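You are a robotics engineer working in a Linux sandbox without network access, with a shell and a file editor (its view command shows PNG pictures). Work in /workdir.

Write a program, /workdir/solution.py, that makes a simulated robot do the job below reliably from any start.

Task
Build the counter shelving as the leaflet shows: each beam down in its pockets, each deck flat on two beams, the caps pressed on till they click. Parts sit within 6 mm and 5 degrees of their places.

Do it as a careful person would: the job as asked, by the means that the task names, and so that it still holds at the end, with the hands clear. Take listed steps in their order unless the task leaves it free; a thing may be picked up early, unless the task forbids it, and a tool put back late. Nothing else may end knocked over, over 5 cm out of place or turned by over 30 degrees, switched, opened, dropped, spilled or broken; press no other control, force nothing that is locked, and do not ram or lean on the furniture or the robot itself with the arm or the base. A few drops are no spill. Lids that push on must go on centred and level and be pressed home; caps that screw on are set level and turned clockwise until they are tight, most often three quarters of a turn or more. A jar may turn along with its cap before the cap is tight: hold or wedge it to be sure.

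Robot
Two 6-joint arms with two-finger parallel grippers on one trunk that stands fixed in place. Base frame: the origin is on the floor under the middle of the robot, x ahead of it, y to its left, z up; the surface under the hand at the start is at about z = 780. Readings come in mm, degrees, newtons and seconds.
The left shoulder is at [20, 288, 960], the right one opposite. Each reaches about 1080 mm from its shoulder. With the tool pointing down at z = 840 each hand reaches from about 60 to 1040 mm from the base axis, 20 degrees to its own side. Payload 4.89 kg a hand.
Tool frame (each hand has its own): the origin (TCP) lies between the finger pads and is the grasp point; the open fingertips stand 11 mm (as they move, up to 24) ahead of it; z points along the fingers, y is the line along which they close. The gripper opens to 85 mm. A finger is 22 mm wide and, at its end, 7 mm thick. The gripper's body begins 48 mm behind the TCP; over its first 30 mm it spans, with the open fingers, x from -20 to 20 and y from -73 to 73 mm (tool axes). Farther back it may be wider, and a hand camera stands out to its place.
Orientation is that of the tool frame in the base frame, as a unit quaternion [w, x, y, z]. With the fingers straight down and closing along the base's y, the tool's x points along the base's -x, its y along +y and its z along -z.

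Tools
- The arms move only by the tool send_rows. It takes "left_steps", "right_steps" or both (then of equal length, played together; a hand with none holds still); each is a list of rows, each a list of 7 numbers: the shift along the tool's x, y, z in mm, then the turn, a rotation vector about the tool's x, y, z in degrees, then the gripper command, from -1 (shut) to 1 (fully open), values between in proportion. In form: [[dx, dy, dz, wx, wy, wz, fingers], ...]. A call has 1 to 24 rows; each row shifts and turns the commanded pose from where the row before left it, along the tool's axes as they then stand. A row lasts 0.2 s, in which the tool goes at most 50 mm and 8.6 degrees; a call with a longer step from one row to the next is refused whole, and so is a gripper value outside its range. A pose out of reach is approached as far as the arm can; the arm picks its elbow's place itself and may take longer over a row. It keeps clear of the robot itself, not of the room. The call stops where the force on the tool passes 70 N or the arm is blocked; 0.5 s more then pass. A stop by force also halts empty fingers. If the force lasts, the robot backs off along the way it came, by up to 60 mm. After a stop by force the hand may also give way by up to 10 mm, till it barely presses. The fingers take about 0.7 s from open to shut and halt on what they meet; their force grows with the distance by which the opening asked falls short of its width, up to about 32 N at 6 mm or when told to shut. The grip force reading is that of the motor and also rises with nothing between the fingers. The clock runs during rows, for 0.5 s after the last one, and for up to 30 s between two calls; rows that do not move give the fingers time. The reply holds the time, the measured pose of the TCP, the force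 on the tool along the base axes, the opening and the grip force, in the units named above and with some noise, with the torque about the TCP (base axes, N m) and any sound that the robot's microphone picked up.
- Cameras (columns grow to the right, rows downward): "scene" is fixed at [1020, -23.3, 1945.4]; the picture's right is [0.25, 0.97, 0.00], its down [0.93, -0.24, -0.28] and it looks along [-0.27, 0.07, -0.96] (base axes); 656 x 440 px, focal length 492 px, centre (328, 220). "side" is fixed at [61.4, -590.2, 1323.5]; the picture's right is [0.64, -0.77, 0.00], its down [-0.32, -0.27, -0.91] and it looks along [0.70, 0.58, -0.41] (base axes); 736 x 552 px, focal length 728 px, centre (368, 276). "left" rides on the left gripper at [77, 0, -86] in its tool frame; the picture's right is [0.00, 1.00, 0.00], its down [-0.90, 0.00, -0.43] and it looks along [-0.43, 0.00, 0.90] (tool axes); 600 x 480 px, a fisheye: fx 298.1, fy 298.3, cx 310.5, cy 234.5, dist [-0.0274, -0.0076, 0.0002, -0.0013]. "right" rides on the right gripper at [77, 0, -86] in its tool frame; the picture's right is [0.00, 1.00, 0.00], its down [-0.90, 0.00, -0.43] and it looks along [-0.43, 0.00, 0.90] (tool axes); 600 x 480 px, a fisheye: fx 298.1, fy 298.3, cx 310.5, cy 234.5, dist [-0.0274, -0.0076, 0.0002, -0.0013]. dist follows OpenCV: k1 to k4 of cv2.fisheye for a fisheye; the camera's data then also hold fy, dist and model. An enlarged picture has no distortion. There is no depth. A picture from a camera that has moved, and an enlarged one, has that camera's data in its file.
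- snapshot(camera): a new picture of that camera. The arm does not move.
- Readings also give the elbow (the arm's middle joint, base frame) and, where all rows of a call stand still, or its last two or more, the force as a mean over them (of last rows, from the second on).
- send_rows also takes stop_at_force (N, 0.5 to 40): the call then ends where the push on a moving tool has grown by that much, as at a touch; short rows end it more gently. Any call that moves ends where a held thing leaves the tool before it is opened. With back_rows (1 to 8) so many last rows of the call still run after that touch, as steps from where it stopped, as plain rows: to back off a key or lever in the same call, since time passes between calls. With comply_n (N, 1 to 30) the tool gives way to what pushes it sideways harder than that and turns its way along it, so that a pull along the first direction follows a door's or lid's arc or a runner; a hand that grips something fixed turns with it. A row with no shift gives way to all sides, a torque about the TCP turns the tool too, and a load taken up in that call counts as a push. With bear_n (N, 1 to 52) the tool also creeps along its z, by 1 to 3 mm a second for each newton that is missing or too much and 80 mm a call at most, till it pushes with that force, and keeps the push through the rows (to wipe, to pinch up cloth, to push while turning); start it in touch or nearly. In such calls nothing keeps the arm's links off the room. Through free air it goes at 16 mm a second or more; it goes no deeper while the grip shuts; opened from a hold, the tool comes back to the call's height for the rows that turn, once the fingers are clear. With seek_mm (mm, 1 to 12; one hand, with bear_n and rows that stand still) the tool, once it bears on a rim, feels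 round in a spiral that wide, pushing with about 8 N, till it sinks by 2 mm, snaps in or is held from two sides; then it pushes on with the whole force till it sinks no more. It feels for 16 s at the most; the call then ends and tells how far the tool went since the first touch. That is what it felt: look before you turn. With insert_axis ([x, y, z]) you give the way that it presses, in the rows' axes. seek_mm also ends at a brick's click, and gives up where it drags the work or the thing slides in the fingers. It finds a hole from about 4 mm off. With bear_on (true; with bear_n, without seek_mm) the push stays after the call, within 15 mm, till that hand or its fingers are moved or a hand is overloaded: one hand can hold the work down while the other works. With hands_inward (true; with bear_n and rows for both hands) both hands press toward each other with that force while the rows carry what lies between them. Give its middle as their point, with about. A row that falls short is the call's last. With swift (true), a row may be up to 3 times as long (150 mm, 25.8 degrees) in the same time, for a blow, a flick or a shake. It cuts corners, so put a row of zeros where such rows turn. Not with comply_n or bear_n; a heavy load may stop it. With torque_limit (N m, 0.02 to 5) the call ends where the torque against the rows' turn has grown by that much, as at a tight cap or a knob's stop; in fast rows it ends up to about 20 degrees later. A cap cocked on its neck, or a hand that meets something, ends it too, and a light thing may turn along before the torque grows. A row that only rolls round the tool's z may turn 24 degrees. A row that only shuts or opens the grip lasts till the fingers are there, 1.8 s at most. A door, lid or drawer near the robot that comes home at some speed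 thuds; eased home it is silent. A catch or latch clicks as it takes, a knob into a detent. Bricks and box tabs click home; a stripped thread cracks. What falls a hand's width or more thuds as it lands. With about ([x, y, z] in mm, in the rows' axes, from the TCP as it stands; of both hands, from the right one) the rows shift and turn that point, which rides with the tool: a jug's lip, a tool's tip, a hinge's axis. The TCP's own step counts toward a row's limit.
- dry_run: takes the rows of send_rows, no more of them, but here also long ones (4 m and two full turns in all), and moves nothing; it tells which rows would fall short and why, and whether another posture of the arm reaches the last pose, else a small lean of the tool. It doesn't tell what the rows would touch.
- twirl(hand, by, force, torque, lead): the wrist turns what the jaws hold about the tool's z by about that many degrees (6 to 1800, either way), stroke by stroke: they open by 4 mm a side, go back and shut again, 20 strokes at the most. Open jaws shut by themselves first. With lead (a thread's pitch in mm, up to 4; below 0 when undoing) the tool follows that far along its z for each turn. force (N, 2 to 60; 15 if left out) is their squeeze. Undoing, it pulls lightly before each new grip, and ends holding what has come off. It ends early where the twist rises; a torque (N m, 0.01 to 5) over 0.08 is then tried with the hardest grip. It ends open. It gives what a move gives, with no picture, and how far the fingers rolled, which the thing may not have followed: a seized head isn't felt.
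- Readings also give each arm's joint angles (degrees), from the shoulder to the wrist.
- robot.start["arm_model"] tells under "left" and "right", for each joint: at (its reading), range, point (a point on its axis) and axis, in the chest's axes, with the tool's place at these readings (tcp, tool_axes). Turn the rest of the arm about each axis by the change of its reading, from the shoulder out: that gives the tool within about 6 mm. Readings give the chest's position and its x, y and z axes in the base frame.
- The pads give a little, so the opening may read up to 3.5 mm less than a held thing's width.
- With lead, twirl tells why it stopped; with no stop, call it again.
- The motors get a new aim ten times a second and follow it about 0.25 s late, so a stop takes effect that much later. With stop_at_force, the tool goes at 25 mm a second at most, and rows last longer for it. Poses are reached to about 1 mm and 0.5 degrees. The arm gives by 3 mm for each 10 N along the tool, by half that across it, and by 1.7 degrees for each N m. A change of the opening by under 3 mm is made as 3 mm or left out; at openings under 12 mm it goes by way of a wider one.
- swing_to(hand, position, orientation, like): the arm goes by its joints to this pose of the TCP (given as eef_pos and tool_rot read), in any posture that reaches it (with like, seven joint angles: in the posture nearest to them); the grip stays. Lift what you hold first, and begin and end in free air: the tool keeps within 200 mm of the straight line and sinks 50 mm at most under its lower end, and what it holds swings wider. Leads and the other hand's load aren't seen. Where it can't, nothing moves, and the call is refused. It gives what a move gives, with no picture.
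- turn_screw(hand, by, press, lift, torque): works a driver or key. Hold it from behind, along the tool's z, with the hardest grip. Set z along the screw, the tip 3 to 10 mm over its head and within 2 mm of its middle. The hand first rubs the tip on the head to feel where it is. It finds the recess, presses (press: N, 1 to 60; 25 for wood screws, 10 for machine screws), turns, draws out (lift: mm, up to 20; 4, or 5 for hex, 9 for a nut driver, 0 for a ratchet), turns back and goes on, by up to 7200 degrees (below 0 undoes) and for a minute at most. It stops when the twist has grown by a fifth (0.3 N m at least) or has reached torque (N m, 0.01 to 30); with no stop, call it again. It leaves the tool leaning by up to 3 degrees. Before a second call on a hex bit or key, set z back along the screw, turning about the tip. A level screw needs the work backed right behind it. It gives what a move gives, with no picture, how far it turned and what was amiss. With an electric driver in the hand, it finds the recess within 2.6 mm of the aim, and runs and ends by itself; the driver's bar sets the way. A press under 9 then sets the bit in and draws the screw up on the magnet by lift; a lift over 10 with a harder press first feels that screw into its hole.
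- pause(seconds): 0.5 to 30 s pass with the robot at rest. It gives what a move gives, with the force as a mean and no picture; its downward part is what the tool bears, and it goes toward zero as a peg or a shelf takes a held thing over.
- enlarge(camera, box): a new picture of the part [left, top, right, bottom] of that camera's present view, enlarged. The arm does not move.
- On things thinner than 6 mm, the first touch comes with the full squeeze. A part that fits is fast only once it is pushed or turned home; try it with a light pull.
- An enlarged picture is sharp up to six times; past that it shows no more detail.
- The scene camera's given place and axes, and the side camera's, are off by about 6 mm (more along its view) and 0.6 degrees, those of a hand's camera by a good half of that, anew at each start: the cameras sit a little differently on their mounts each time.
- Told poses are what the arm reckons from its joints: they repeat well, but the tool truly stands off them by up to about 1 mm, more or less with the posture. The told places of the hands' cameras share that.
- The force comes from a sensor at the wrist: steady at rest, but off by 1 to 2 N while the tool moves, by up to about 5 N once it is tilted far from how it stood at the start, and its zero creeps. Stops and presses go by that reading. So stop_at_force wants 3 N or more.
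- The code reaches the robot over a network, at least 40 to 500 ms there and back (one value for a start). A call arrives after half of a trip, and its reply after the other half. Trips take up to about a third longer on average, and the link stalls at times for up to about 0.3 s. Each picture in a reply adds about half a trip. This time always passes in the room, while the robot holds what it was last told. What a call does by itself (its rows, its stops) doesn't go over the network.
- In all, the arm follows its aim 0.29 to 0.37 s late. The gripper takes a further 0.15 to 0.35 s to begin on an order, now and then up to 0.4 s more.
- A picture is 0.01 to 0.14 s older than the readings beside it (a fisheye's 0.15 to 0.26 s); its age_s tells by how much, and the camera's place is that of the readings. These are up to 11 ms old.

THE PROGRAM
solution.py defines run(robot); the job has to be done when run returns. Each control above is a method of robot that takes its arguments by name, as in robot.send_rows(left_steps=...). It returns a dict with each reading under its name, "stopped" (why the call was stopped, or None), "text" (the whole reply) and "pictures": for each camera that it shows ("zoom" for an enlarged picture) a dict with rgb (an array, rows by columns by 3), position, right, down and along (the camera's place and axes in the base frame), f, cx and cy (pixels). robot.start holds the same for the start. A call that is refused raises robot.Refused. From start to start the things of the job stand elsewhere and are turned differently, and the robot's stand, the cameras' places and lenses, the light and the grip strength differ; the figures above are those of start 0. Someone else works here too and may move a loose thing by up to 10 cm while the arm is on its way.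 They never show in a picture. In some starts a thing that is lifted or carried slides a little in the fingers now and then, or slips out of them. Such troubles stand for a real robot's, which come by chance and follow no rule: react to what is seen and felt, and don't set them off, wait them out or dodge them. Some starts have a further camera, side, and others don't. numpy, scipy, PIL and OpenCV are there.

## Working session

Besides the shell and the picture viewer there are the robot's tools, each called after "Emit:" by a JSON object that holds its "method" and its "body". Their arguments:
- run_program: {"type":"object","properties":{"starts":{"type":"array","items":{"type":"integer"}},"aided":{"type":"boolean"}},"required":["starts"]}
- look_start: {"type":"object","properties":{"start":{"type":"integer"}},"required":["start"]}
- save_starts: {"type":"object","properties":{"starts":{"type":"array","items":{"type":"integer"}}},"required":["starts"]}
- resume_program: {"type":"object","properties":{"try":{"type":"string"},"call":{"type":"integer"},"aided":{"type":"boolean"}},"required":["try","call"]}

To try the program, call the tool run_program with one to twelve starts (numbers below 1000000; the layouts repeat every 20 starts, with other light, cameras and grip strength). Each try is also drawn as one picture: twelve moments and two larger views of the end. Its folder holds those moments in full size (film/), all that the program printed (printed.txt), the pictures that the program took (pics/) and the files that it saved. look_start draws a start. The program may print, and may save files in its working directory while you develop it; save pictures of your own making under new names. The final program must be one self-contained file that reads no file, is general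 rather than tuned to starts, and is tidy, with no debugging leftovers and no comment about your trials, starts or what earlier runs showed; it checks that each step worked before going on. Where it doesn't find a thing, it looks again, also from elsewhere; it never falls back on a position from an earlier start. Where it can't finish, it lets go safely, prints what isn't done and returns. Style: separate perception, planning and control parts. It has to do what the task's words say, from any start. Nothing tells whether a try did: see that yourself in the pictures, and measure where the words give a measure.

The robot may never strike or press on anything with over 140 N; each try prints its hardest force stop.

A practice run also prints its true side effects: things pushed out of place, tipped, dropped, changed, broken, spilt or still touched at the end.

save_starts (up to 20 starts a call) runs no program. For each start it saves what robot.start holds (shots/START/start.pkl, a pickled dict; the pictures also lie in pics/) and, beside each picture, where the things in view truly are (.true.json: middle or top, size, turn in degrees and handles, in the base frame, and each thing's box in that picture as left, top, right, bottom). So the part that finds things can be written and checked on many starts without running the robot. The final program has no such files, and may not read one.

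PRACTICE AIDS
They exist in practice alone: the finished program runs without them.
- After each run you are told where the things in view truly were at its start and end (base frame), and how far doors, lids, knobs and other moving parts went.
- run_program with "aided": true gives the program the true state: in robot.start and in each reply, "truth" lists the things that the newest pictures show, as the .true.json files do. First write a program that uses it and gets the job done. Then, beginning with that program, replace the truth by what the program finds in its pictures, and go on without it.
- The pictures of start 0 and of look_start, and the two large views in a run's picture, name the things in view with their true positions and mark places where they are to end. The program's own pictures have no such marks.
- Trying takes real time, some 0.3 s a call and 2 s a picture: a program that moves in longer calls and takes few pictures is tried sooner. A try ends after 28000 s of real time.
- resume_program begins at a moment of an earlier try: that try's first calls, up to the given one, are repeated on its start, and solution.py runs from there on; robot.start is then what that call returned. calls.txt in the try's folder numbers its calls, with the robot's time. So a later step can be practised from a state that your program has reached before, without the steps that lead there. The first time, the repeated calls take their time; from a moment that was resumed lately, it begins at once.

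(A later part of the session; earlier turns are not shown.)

```bash
cd /workdir; wc -l src/*.py; ls runs | tail -20
```

```text
    73 src/a_geometry.py
    66 src/b_kinematics.py
   358 src/c_shapes.py
   114 src/d_camera.py
   186 src/e_fit.py
   411 src/f_find.py
   155 src/g_paths.py
   430 src/h_plans.py
   306 src/h_shifts.py
    77 src/i_views.py
   209 src/k_arm.py
   300 src/m_watch.py
   306 src/n_handle.py
   179 src/p_job.py
  3170 total
045_start173
045_start174
045_start177
045_start178
045_start179
046_start180
046_start192
046_start196
046_start197
046_start198
046_start199
048_start199
049_start196
050_start8
051_start204
051_start209
051_start211
051_start212
051_start216
051_start219
```

```bash
cd /workdir; cat src/h_plans.py
```

```text
# ---------------------------------------------------------------- planning: the scene and the places of the parts

TABLE = Shape("table", [block((BENCH_EDGE, 900), (-1300, 1300), (-400, -MAT_THICKNESS))])
TRUNK = Shape("trunk", [block((-200, 150), (-600, 600), (0, 830))])
ACROSS = rot(Z, 90)
LONGEST_LEVER = 70.0
COUNTS = {POST: 4, BEAM: 6, DECK: 3, CAP: 4}


class Scene:
    """What is known of the bench: the fixtures, the loose parts and the parts already built in."""

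    def __init__(self, tray, stand, base):
        self.tray, self.stand, self.base = tray, stand, base
        self.table = Thing(TABLE, pose((*tray.at[:2], TABLE_Z + MAT_THICKNESS), tray.T[:3, :3]))
        self.loose, self.built, self.clutter = [], {}, None
        self.failures, self.jams, self.unclicked, self.drag_goals = [], [], [], {}

    def things(self, *without):
        every = [self.tray, self.stand, self.base, *self.loose, *self.built.values()]
        return [thing for thing in every if thing and not any(thing is other for other in without)]

    def solids(self, *without):
        return Solids([self.table, Thing(TRUNK, np.eye(4)), *self.things(*without)], self.clutter)

    def open_slots(self, *shapes):
        """The empty slots of the leaflet's first unfinished step, or of the first that takes one of these shapes."""
        steps = ([slot for slot in step if slot not in self.built and slot.shape in (shapes or COUNTS)] for step in leaflet())
        return next(filter(None, steps), [])

    def failure_cost(self, T):
        """Grows with each time that the hand has failed near this pose."""
        return sum(25 for distance, angle in (gap(T, F) for F in self.failures) if distance < 18 and angle < 22)

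    def jam_cost(self, place, way):
        """Grows with each time that a part near this place wouldn't be pushed this way."""
        return sum(30 for jam, pushed in self.jams if math.dist(jam, place) < 20 and angle_between(pushed, way) < 25)

    def inland(self, points):
        """How far the foremost of some points lies behind the bench's front edge."""
        return apply(inv(self.table.T), points)[..., 0].min() - BENCH_EDGE

    def on_mat(self, points):
        return Solids.distances(Thing(MATS, self.tray.T).planes(), points * (1, 1, 0) + (TABLE_Z + 4) * Z).min(1) <= 0

    def level_under(self, points):
        """Height of the mat or the table under points, or None if they aren't all well within one of them."""
        around = padded(points, 6)
        on_mat = self.on_mat(around)
        if self.inland(around) < 20 or on_mat.any() != on_mat.all():
            return None
        return TABLE_Z + MAT_THICKNESS * on_mat.all()

    def floats(self, part, *without):
        """Whether nothing that is known would bear a part in this pose."""
        return self.solids(*without).clearance(part.spheres() - (0, 0, 4, 0), 1) > -0.5

    def shelving(self):
        return [self.base, *self.built.values()]

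    def move_tray(self, T):
        change = T @ inv(self.tray.T)
        for thing in [self.tray, *(part for part in self.loose if self.level_under(part.at) != TABLE_Z)]:
            thing.T = change @ thing.T

    def move_shelving(self, T):
        change = T @ inv(self.base.T)
        for thing in self.shelving():
            thing.T = change @ thing.T

    def posts_of(self, slot):
        """The standing posts that carry what goes into a slot, by their own slots."""
        return {other: post for other, post in self.built.items() if other.shape is POST and slot.shape is not POST
                and slot.i in (0, other.i) and slot.j in (0, other.j)}

    def seat(self, slot):
        """The pose of a slot, with the lean that its posts have."""
        local, posts = slot.local, self.posts_of(slot)
        if posts:
            up = (slot.local[2, 3] - POST_LENGTH / 2) * Z
            leans = np.array([apply(inv(self.base.T) @ post.T, up) - apply(other.local, up) for other, post in posts.items()])
            skew = 0.0 if slot.j else -np.mean(leans[:, 0] * [other.j for other in posts]) / SOCKET_Y
            local = pose(local[:3, 3] + leans.mean(0), rot(Z, math.degrees(skew)) @ local[:3, :3])
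        return self.base.T @ local


class Slot:
    """The place of one part in the shelving. i tells front (-1) or rear (1), j right (-1) or left (1)."""

    def __init__(self, shape, i=0, j=0, level=0):
        self.shape, self.i, self.j, self.level = shape, i, j, level
        floor = POCKET_FLOOR + level * LEVEL_PITCH
        height = {POST: POST_LENGTH / 2, BEAM: floor + BEAM_HEIGHT / 2, DECK: floor + BEAM_HEIGHT,
                  CAP: POST_LENGTH + CAP_ROOF - CAP_HEIGHT / 2}[shape]
        self.local = pose((i * SOCKET_X, j * SOCKET_Y, height), ACROSS)

    def __eq__(self, other):
        return str(self) == str(other)

    def __hash__(self):
        return hash(str(self))

    def __str__(self):
        words = [("front", "", "rear")[self.i + 1], ("right", "", "left")[self.j + 1], self.shape.kind]
        return " ".join(word for word in words if word) + (f" of level {self.level + 1}" if self.shape in (BEAM, DECK) else "")

    def routes(self):
        """Ways in, as shifts from the seat in the base plate's axes: from free air, over a hover, to the seat."""
        top = POST_LENGTH + 35 - self.local[2, 3]
        if self.shape is POST:
            return [[75 * Z, 41 * Z, 0 * Z]]
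        if self.shape is DECK:
            return [[top * Z, 16 * Z, 0 * Z]]
        if self.shape is CAP:
            return [[65 * Z, 24 * Z, 0 * Z]]
        inward, over = -self.i * X, 26 * Z
        return [[36 * inward + max(top, 50) * Z, 36 * inward + over, 15 * inward + over, over, 0 * Z],
                [-70 * inward + over, -15 * inward + over, over, 0 * Z]]


def leaflet():
    """The steps in the leaflet's order; the slots of one step may be filled in any order."""
    corners = [(1, 1), (1, -1), (-1, 1), (-1, -1)]
    steps = [[Slot(POST, i, j) for i, j in corners]]
    for level in range(3):
        steps += [[Slot(BEAM, i, 0, level) for i in (1, -1)], [Slot(DECK, 0, 0, level)]]
    return steps + [[Slot(CAP, i, j) for i, j in corners]]


# ---------------------------------------------------------------- planning: grasps

class Grasp:
    """A tool pose in a part's frame. A skew grasp turns the part as the fingers shut, to end as held."""

    def __init__(self, T, width, cost, spot, held=None, opening=None):
        self.T, self.width, self.cost, self.spot = T, width, cost, spot
        self.held = inv(T) if held is None else held
        self.opening = opening or width + 16

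    def firm(self, part):
        """Whether the fingers can hold the part against its weight without letting it swing."""
        return part.shape is not POST or np.linalg.norm(part.T[:2, :3] @ self.spot) < LONGEST_LEVER

    def skewed(self, axis, degrees):
        about = pose(self.spot) @ pose(rotation=rot(axis, degrees)) @ pose(-self.spot)
        opening = self.opening + 24 * math.tan(math.radians(abs(degrees)))
        return Grasp(about @ self.T, self.width, self.cost + 10 + abs(degrees), self.spot, self.held, opening)


def held_grasp(arm):
    """The grasp that a hand has on its load, as last seen."""
    return Grasp(inv(arm.load.T), round(arm.width + 1), 0.0, None)


def pinches(closing, width, approaches, spots, bites, tilts, cost=0.0):
    """Grasps whose pads reach a bite (mm) beyond a spot, for each tilt in the plane of the pads."""
    for approach, spot, bite, tilt, roll in itertools.product(approaches, spots, bites, tilts, (1, -1)):
        z = rot(closing, tilt) @ approach
        tip = spot + (bite - 11 * abs(math.sin(math.radians(tilt)))) * approach
        yield Grasp(pose(tip - fingertip(width) * z, axes_zy(z, roll * closing)), width,
                    cost + 0.6 * (max(bites) - bite) + 0.15 * min(np.linalg.norm(spot), 80) + 0.03 * abs(tilt), spot)


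def both(*values):
    return sorted({sign * value for value in values for sign in (1, -1)})


@functools.lru_cache(None)
def grasps_of(shape):
    if shape is POST:
        spots, tilts = [z * Z for z in (-116, -100, -84, -28, -19, -10, 47, 56, 65, 117)], both(0, 15, 30, 42, 54)
        grasps = [*pinches(X, 20, (Y, -Y), spots, (5, 10), tilts),
                  *pinches(Y, 14, (X, -X), spots + [z * Z for z in (-55, 0, 20, 95)], (3, 9), tilts),
                  *pinches(Y, 14, [-Z], [125 * Z], [30], both(0, 15, 30, 45))]
    elif shape is BEAM:
        spots = [x * X for x in both(0, 12, 24, 45, 70)]
        grasps = [*pinches(Y, 8, [-Z], spots, (1, 7), both(0, 12, 24, 40)),
                  *pinches(Y, 8, [Z], spots, (1, 7), both(0, 24)),
                  *pinches(Z, 22, (Y, -Y), spots, (2.5, 7), both(0, 12, 24), 10)]
    elif shape is DECK:
        grasps = [*pinches(X, 5, [-Z], [y * Y + 17 * Z for y in both(0, 12, 24)], [9], both(0, 10, 20, 32, 45, 56))]
    else:
        tilts = both(0, 15, 30, 45)
        grasps = [*pinches(Y, 20, (Z, -Z), [0 * Z], [5], tilts), *pinches(Y, 20, (X, -X), [0 * Z], (3, 9), tilts),
                  *pinches(X, 26, (Z, -Z), [0 * Z], [5], tilts, 2), *pinches(X, 26, (Y, -Y), [0 * Z], [6], tilts, 2),
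                  *pinches(Z, 18, (X, -X, Y, -Y), [0 * Z], [6], tilts, 8)]
    own = Solids([Thing(shape, np.eye(4))])
    return [g for g in grasps if own.clearance(moved(g.T, hand_spheres(g.width + 4))) > 1.2]


@functools.lru_cache(None)
def skew_grasps_of(shape):
    skews = []
    if shape is POST:
        skews = [g.skewed(axis, degrees) for g in grasps_of(shape) for degrees in both(15) if abs(g.spot[2]) < LONGEST_LEVER
                 for axis in (Z, np.cross(Z, g.T[:3, 1]))]
    elif shape is DECK:
        skews = [g.skewed(Z, degrees) for g in grasps_of(shape) for degrees in both(14, 28, 42) if g.T[2, 2] > -0.9]
    own = Solids([Thing(shape, np.eye(4))])
    return [g for g in skews if own.clearance(moved(g.T, hand_spheres(round(g.opening)))) > 2.5]


SIGHTS = {POST: [(0, 0, -132)], BEAM: [(s * 98, 0, -14) for s in (-1, 1)],
          DECK: [(s * 84, t * 40, -8) for s in (-1, 1) for t in (-1, 1)], CAP: [(0, 0, -22)]}


@functools.lru_cache(None)
def sight_cost(shape, grasp):
    """Nothing if the hand's camera sees where the held part meets its seat."""
    points = apply(grasp.held, SIGHTS[shape])
    local = apply(inv(CAMERA_MOUNT), points)
    off = np.degrees(np.arctan2(np.linalg.norm(local[:, :2] * (0.8, 1), axis=1), local[:, 2]))
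    off[Solids([Thing(hand_shape(grasp.width), np.eye(4))]).hide(CAMERA_MOUNT[:3, 3], points)] = 90
    return float(np.clip(2 * (off.min() - 36), 0, 20))


class Pick:
    """A way to take a part: the arm, the grasp, the fingers' opening, and the tool's ways to it and out with it.

    A part that is wedged isn't lifted, but only pulled free."""

    def __init__(self, arm, part, grasp, opening, cost):
        self.arm, self.part, self.grasp, self.opening, self.cost = arm, part, grasp, opening, cost
        self.back = self.lifts = self.pull = None

    @property
    def T(self):
        return self.part.T @ self.grasp.T


class Placing:
    """A way to put a held part down: the part's poses along the route, and the slot if it has one."""

    def __init__(self, poses, cost, slot=None):
        self.poses, self.cost, self.slot = poses, cost, slot


def comfort_cost(q, kinematics):
    """Grows as a posture nears a joint's end, the stretched elbow or the wrist's dead point."""
    margin = np.minimum(q - kinematics.LOW, kinematics.HIGH - q)
    margin[4] = min(margin[4], q[4] - 14)
    return float(np.maximum(12 - margin, 0).sum())


def room_cost(room):
    return 1.5 * max(7 - room, 0) + 4 * max(2.5 - room, 0) if room > 0.5 else math.inf


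RESTING = {POST: [(rot(X, s * 90), 7.0) for s in (1, -1)] + [(rot(Y, s * 90), 22.0) for s in (1, -1)],
           BEAM: [(np.eye(3), 11.0)] + [(rot(X, s * 90), 4.0) for s in (1, -1)], DECK: [(np.eye(3), DECK_CLEAT)],
           CAP: [(np.eye(3), 9.0)] + [(rot(axis, s * 90), height) for axis, height in ((X, 10.0), (Y, 13.0)) for s in (1, -1)]}


class Planner:
    """Chooses grasps and routes for one part among the other things of the scene."""

    def __init__(self, scene, part, arms):
        self.scene, self.part, self.arms, self.slots = scene, part, arms, scene.open_slots(part.shape)
        self.solids, self.fixed = scene.solids(part), scene.solids(part, *scene.loose)
        self.near = Solids([t for t in scene.things(part) if t is not scene.tray] + [Thing(FITTINGS, scene.tray.T)], scene.clutter)
        self.floor = Solids([scene.table, Thing(MATS, scene.tray.T)])
        self.insertions = {}

    def supposing(self, T):
        """The same planner, were the part to lie at another pose."""
        other = copy.copy(self)
        other.part = Thing(self.part.shape, T)
        return other

    def space(self, arm, opening, load=None):
        return Space(arm.kinematics, self.solids, arm.parked_other, opening, load)

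    def hand(self, opening):
        return hand_spheres(round(opening))

    def hand_room(self, T, opening):
        """The hand's clearance, where a finger's width over the table is as good as plenty."""
        hand = moved(T, self.hand(opening))
        low = self.floor.clearance(hand, 10)
        return min(self.near.clearance(hand, 10), 10 if low > 1 else low - 1)

    def reachable(self, grasps):
        """Yields a pick for each grasp that an arm can reach and shut."""
        for grasp in grasps:
            T = self.part.T @ grasp.T
            if T[2, 2] > 0.1 or T[2, 3] - 100 * T[2, 2] < TABLE_Z + 40 or not grasp.firm(self.part):
                continue
            postures = [(arm, arm.kinematics.posture(T)) for arm in self.arms]
            postures = [(arm, q) for arm, q in postures if q is not None]
            shut = self.hand_room(T, grasp.width) if postures else -1
            if shut > 0.5:
                cost, opening = min((room_cost(min(shut, self.hand_room(T, grasp.opening - less))) + 1.5 * less, grasp.opening - less)
                                    for less in (0, 8))
                cost += grasp.cost + 8 * max(0.6 + T[2, 2], 0) + self.scene.failure_cost(T)
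                yield from (Pick(arm, self.part, grasp, opening, cost + comfort_cost(q, arm.kinematics)) for arm, q in postures if cost < 1e3)

    def picks(self, grasps):
        return sorted(self.reachable(grasps), key=lambda pick: pick.cost)

    def complete(self, pick):
        """Finds the way to the grasp and the way out with the part. Tells whether there are such."""
        if pick.lifts is None:
            space, T = self.space(pick.arm, pick.opening), pick.T
            within = np.eye(3) - np.outer(T[:3, 1], T[:3, 1])
            ways = [unit(within @ side - T[:3, 2]) for side in (0 * Z, Z, 0.6 * T[:3, 0], -0.6 * T[:3, 0])]
            backs = (far * way for far in (70, 35) for way in ways)
            pick.back = next((back for back in backs if self.passable(space, [T, shifted(T, back)], pick.opening, 0.5)), None)
            pick.lifts = [] if pick.back is None else self.way_out(pick, self.solids)
            if pick.back is not None and not pick.lifts:
                pick.lifts, pick.cost = self.way_out(pick, self.fixed), pick.cost + 40
        return bool(pick.lifts)

    def passable(self, space, poses, opening, need):
        """Whether the arm can follow straight lines through tool poses with that much room for the hand."""
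        for A, B in zip(poses, poses[1:]):
            postures = space.line(A, B, 12.0)
            if postures is None or min(space.arm_room(q) for q in postures[::3] + postures[-1:]) < 3:
                return False
            if any(self.hand_room(blend(A, B, t), opening) < need for t in np.linspace(0, 1, len(postures))):
                return False
        return True

    def way_out(self, pick, obstacles):
        """Tool poses that bring the part from where it lies, past the obstacles, into free air."""
        T, grasp = pick.T, pick.grasp
        load = Thing(self.part.shape, grasp.held)
        space, body = self.space(pick.arm, grasp.width, load), moved(T, load.spheres())
        need, clutter = min(obstacles.clearance(body), 0) - 1.0, self.scene.clutter
        berth = np.minimum(clutter.gaps(self.part.spheres()), 12) - 4
        if need < -9:
            return []

        @functools.lru_cache(None)
        def clear(a, b):
            shifts = np.linspace((*a, 0), (*b, 0), 2 + int(math.dist(a, b) / 8))[:0:-1]
            return all(obstacles.clearance(body + shift, 5) > need and (clutter.gaps(body + shift) > berth).all() for shift in shifts)

        home = unit((pick.arm.shoulder - T[:3, 3]) * (1, 1, 0))
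        along = (T @ grasp.held)[:3, :3] @ LENGTHS.get(self.part.shape, X)
        along = along * np.sign(along @ (T[:3, 3] - (T @ grasp.held)[:3, 3] - 100 * T[:3, 2]))
        routes = [[60 * Z], [15 * Z, 60 * Z + 25 * home], [10 * Z, 50 * Z + 60 * home]]
        if self.part.shape is not POST and self.scene.inland(self.part.at) < 60:
            # What lies near the bench's edge is taken last and lifted away from it, lest it fall off.
            routes, pick.cost = [[12 * Z, 60 * Z + 70 * X], *routes], pick.cost + 8
        for far in (30, 70, 120, 180, 250):
            for way in (along, home, -Y, Y, unit(home - Y), unit(home + Y)):
                routes += [[up * Z, up * Z + far * way, 60 * Z + far * way + 20 * home] for up in (4, 18, 45)]
        for route in routes:
            poses, corners = [shifted(T, shift) for shift in route], [(0, 0, 0), *map(tuple, route)]
            if all(map(clear, corners, corners[1:])) and space.load_room(poses[-1], 10) > 8 \
                    and self.passable(space, [T, *poses], grasp.width, 0.3):
                pick.cost += 0.04 * np.linalg.norm(route[-1])
                return poses
        return []

    def placing(self, arm, grasp, poses, cost, slot=None, leeway=0.0):
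        """The placing through these poses of the part, if hand and arm have room for it, less a leeway; else None."""
        tools, opening = [P @ inv(grasp.held) for P in poses], grasp.width + 12
        space = self.space(arm, opening)
        q = space.posture(tools[-1])
        room = -1 if q is None else self.hand_room(tools[-1], opening) + leeway
        if room < 1 or not self.passable(space, tools, grasp.width, (2.0 if slot else 0.5) - leeway):
            return None
        if not self.passable(space, [tools[-1], tools[-1] @ pose(-30 * Z)], opening, 1 - leeway):
            return None
        return Placing(poses, cost + room_cost(room) + comfort_cost(q, arm.kinematics) + self.scene.failure_cost(tools[-1]), slot)

    def insertion(self, arm, grasp):
        """The best way to build the part in with this grasp, or None."""
        if (arm, grasp) not in self.insertions:
            found = []
            for rank, slot in enumerate(self.slots):
                seat = self.scene.seat(slot)
                for symmetry, route in itertools.product(slot.shape.symmetries, slot.routes()):
                    poses = [shifted(seat, self.scene.base.T[:3, :3] @ shift) @ symmetry for shift in route]
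                    found.append(self.placing(arm, grasp, poses, 7 * rank + sight_cost(slot.shape, grasp), slot))
            self.insertions[arm, grasp] = min(filter(None, found), key=lambda placing: placing.cost, default=None)
        return self.insertions[arm, grasp]

    def direct(self, grasps, limit=np.inf):
        """The best pick whose grasp also builds the part in, with the cost of both, or None."""
        best = None
        for pick in self.picks(grasps):
            if pick.cost + sight_cost(self.part.shape, pick.grasp) < limit:
                placing = self.insertion(pick.arm, pick.grasp)
                if placing and pick.cost + placing.cost < limit and self.complete(pick) and pick.cost + placing.cost < limit:
                    best, limit = pick, pick.cost + placing.cost
        return best and (limit, best)

    def free_places(self):
        """The poses in which the part can rest elsewhere: first those with much room around, the nearest first."""
        shape, shelving, found = self.part.shape, Solids(self.scene.shelving()), []
        middle = self.scene.tray.at[1]
        for spot in sheet((560, 940), (middle - 700, middle + 700), 45):
            if self.near.clearance(np.array([[*spot[:2], TABLE_Z + 16, 6.0]])) < 8:
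                continue
            for (R, height), yaw in itertools.product(RESTING[shape], range(0, 360, 30)):
                T = pose(spot + height * Z, rot(Z, yaw) @ R)
                level = self.scene.level_under(apply(T, shape.solids[0]))
                if level:
                    body = moved(shifted(T, level * Z), shape.spheres[::3])
                    room = min(self.near.clearance(body, 26), shelving.clearance(body, 78) / 3)
                    if room > 9:
                        found.append((np.linalg.norm((spot - self.part.at)[:2]) - 25 * room + 15 * height, shifted(T, level * Z)))
        return [T for _, T in sorted(found, key=lambda place: place[0])]

    def put_downs(self, arm, grasp, drop=0.0):
        """Yields ways to lay the part down with this grasp."""
        placings = (self.placing(arm, grasp, [shifted(T, 45 * Z), shifted(T, drop * Z)], 0.0) for T in self.free_places)
        return (placing for placing in placings if placing and placing.cost < 15)

    def staging(self, arm, grasp):
        """The put-down after which the part is best taken again to be built in, or None."""
        best, lowest = None, np.inf
        for count, placing in enumerate(itertools.islice(self.put_downs(arm, grasp), 0, 200, 5)):
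            plan = self.supposing(placing.poses[-1]).direct(grasps_of(self.part.shape), min(lowest, 70))
            cost = plan[0] if plan else 100 - 20 * placing.poses[-1][2, 2]
            if cost < lowest:
                best, lowest = placing, cost
            if lowest < 25 + 2 * count:
                break
        return best or next(self.put_downs(arm, grasp, 6.0), None)

    def removal(self, grasps):
        """The best pick after which the part can be laid down elsewhere, with its cost, or None."""
        picks = (pick for pick in self.picks(grasps)[:50] if any(self.put_downs(pick.arm, pick.grasp)) and self.complete(pick))
        return min(((pick.cost, pick) for pick in itertools.islice(picks, 5)), key=lambda option: option[0], default=None)
```

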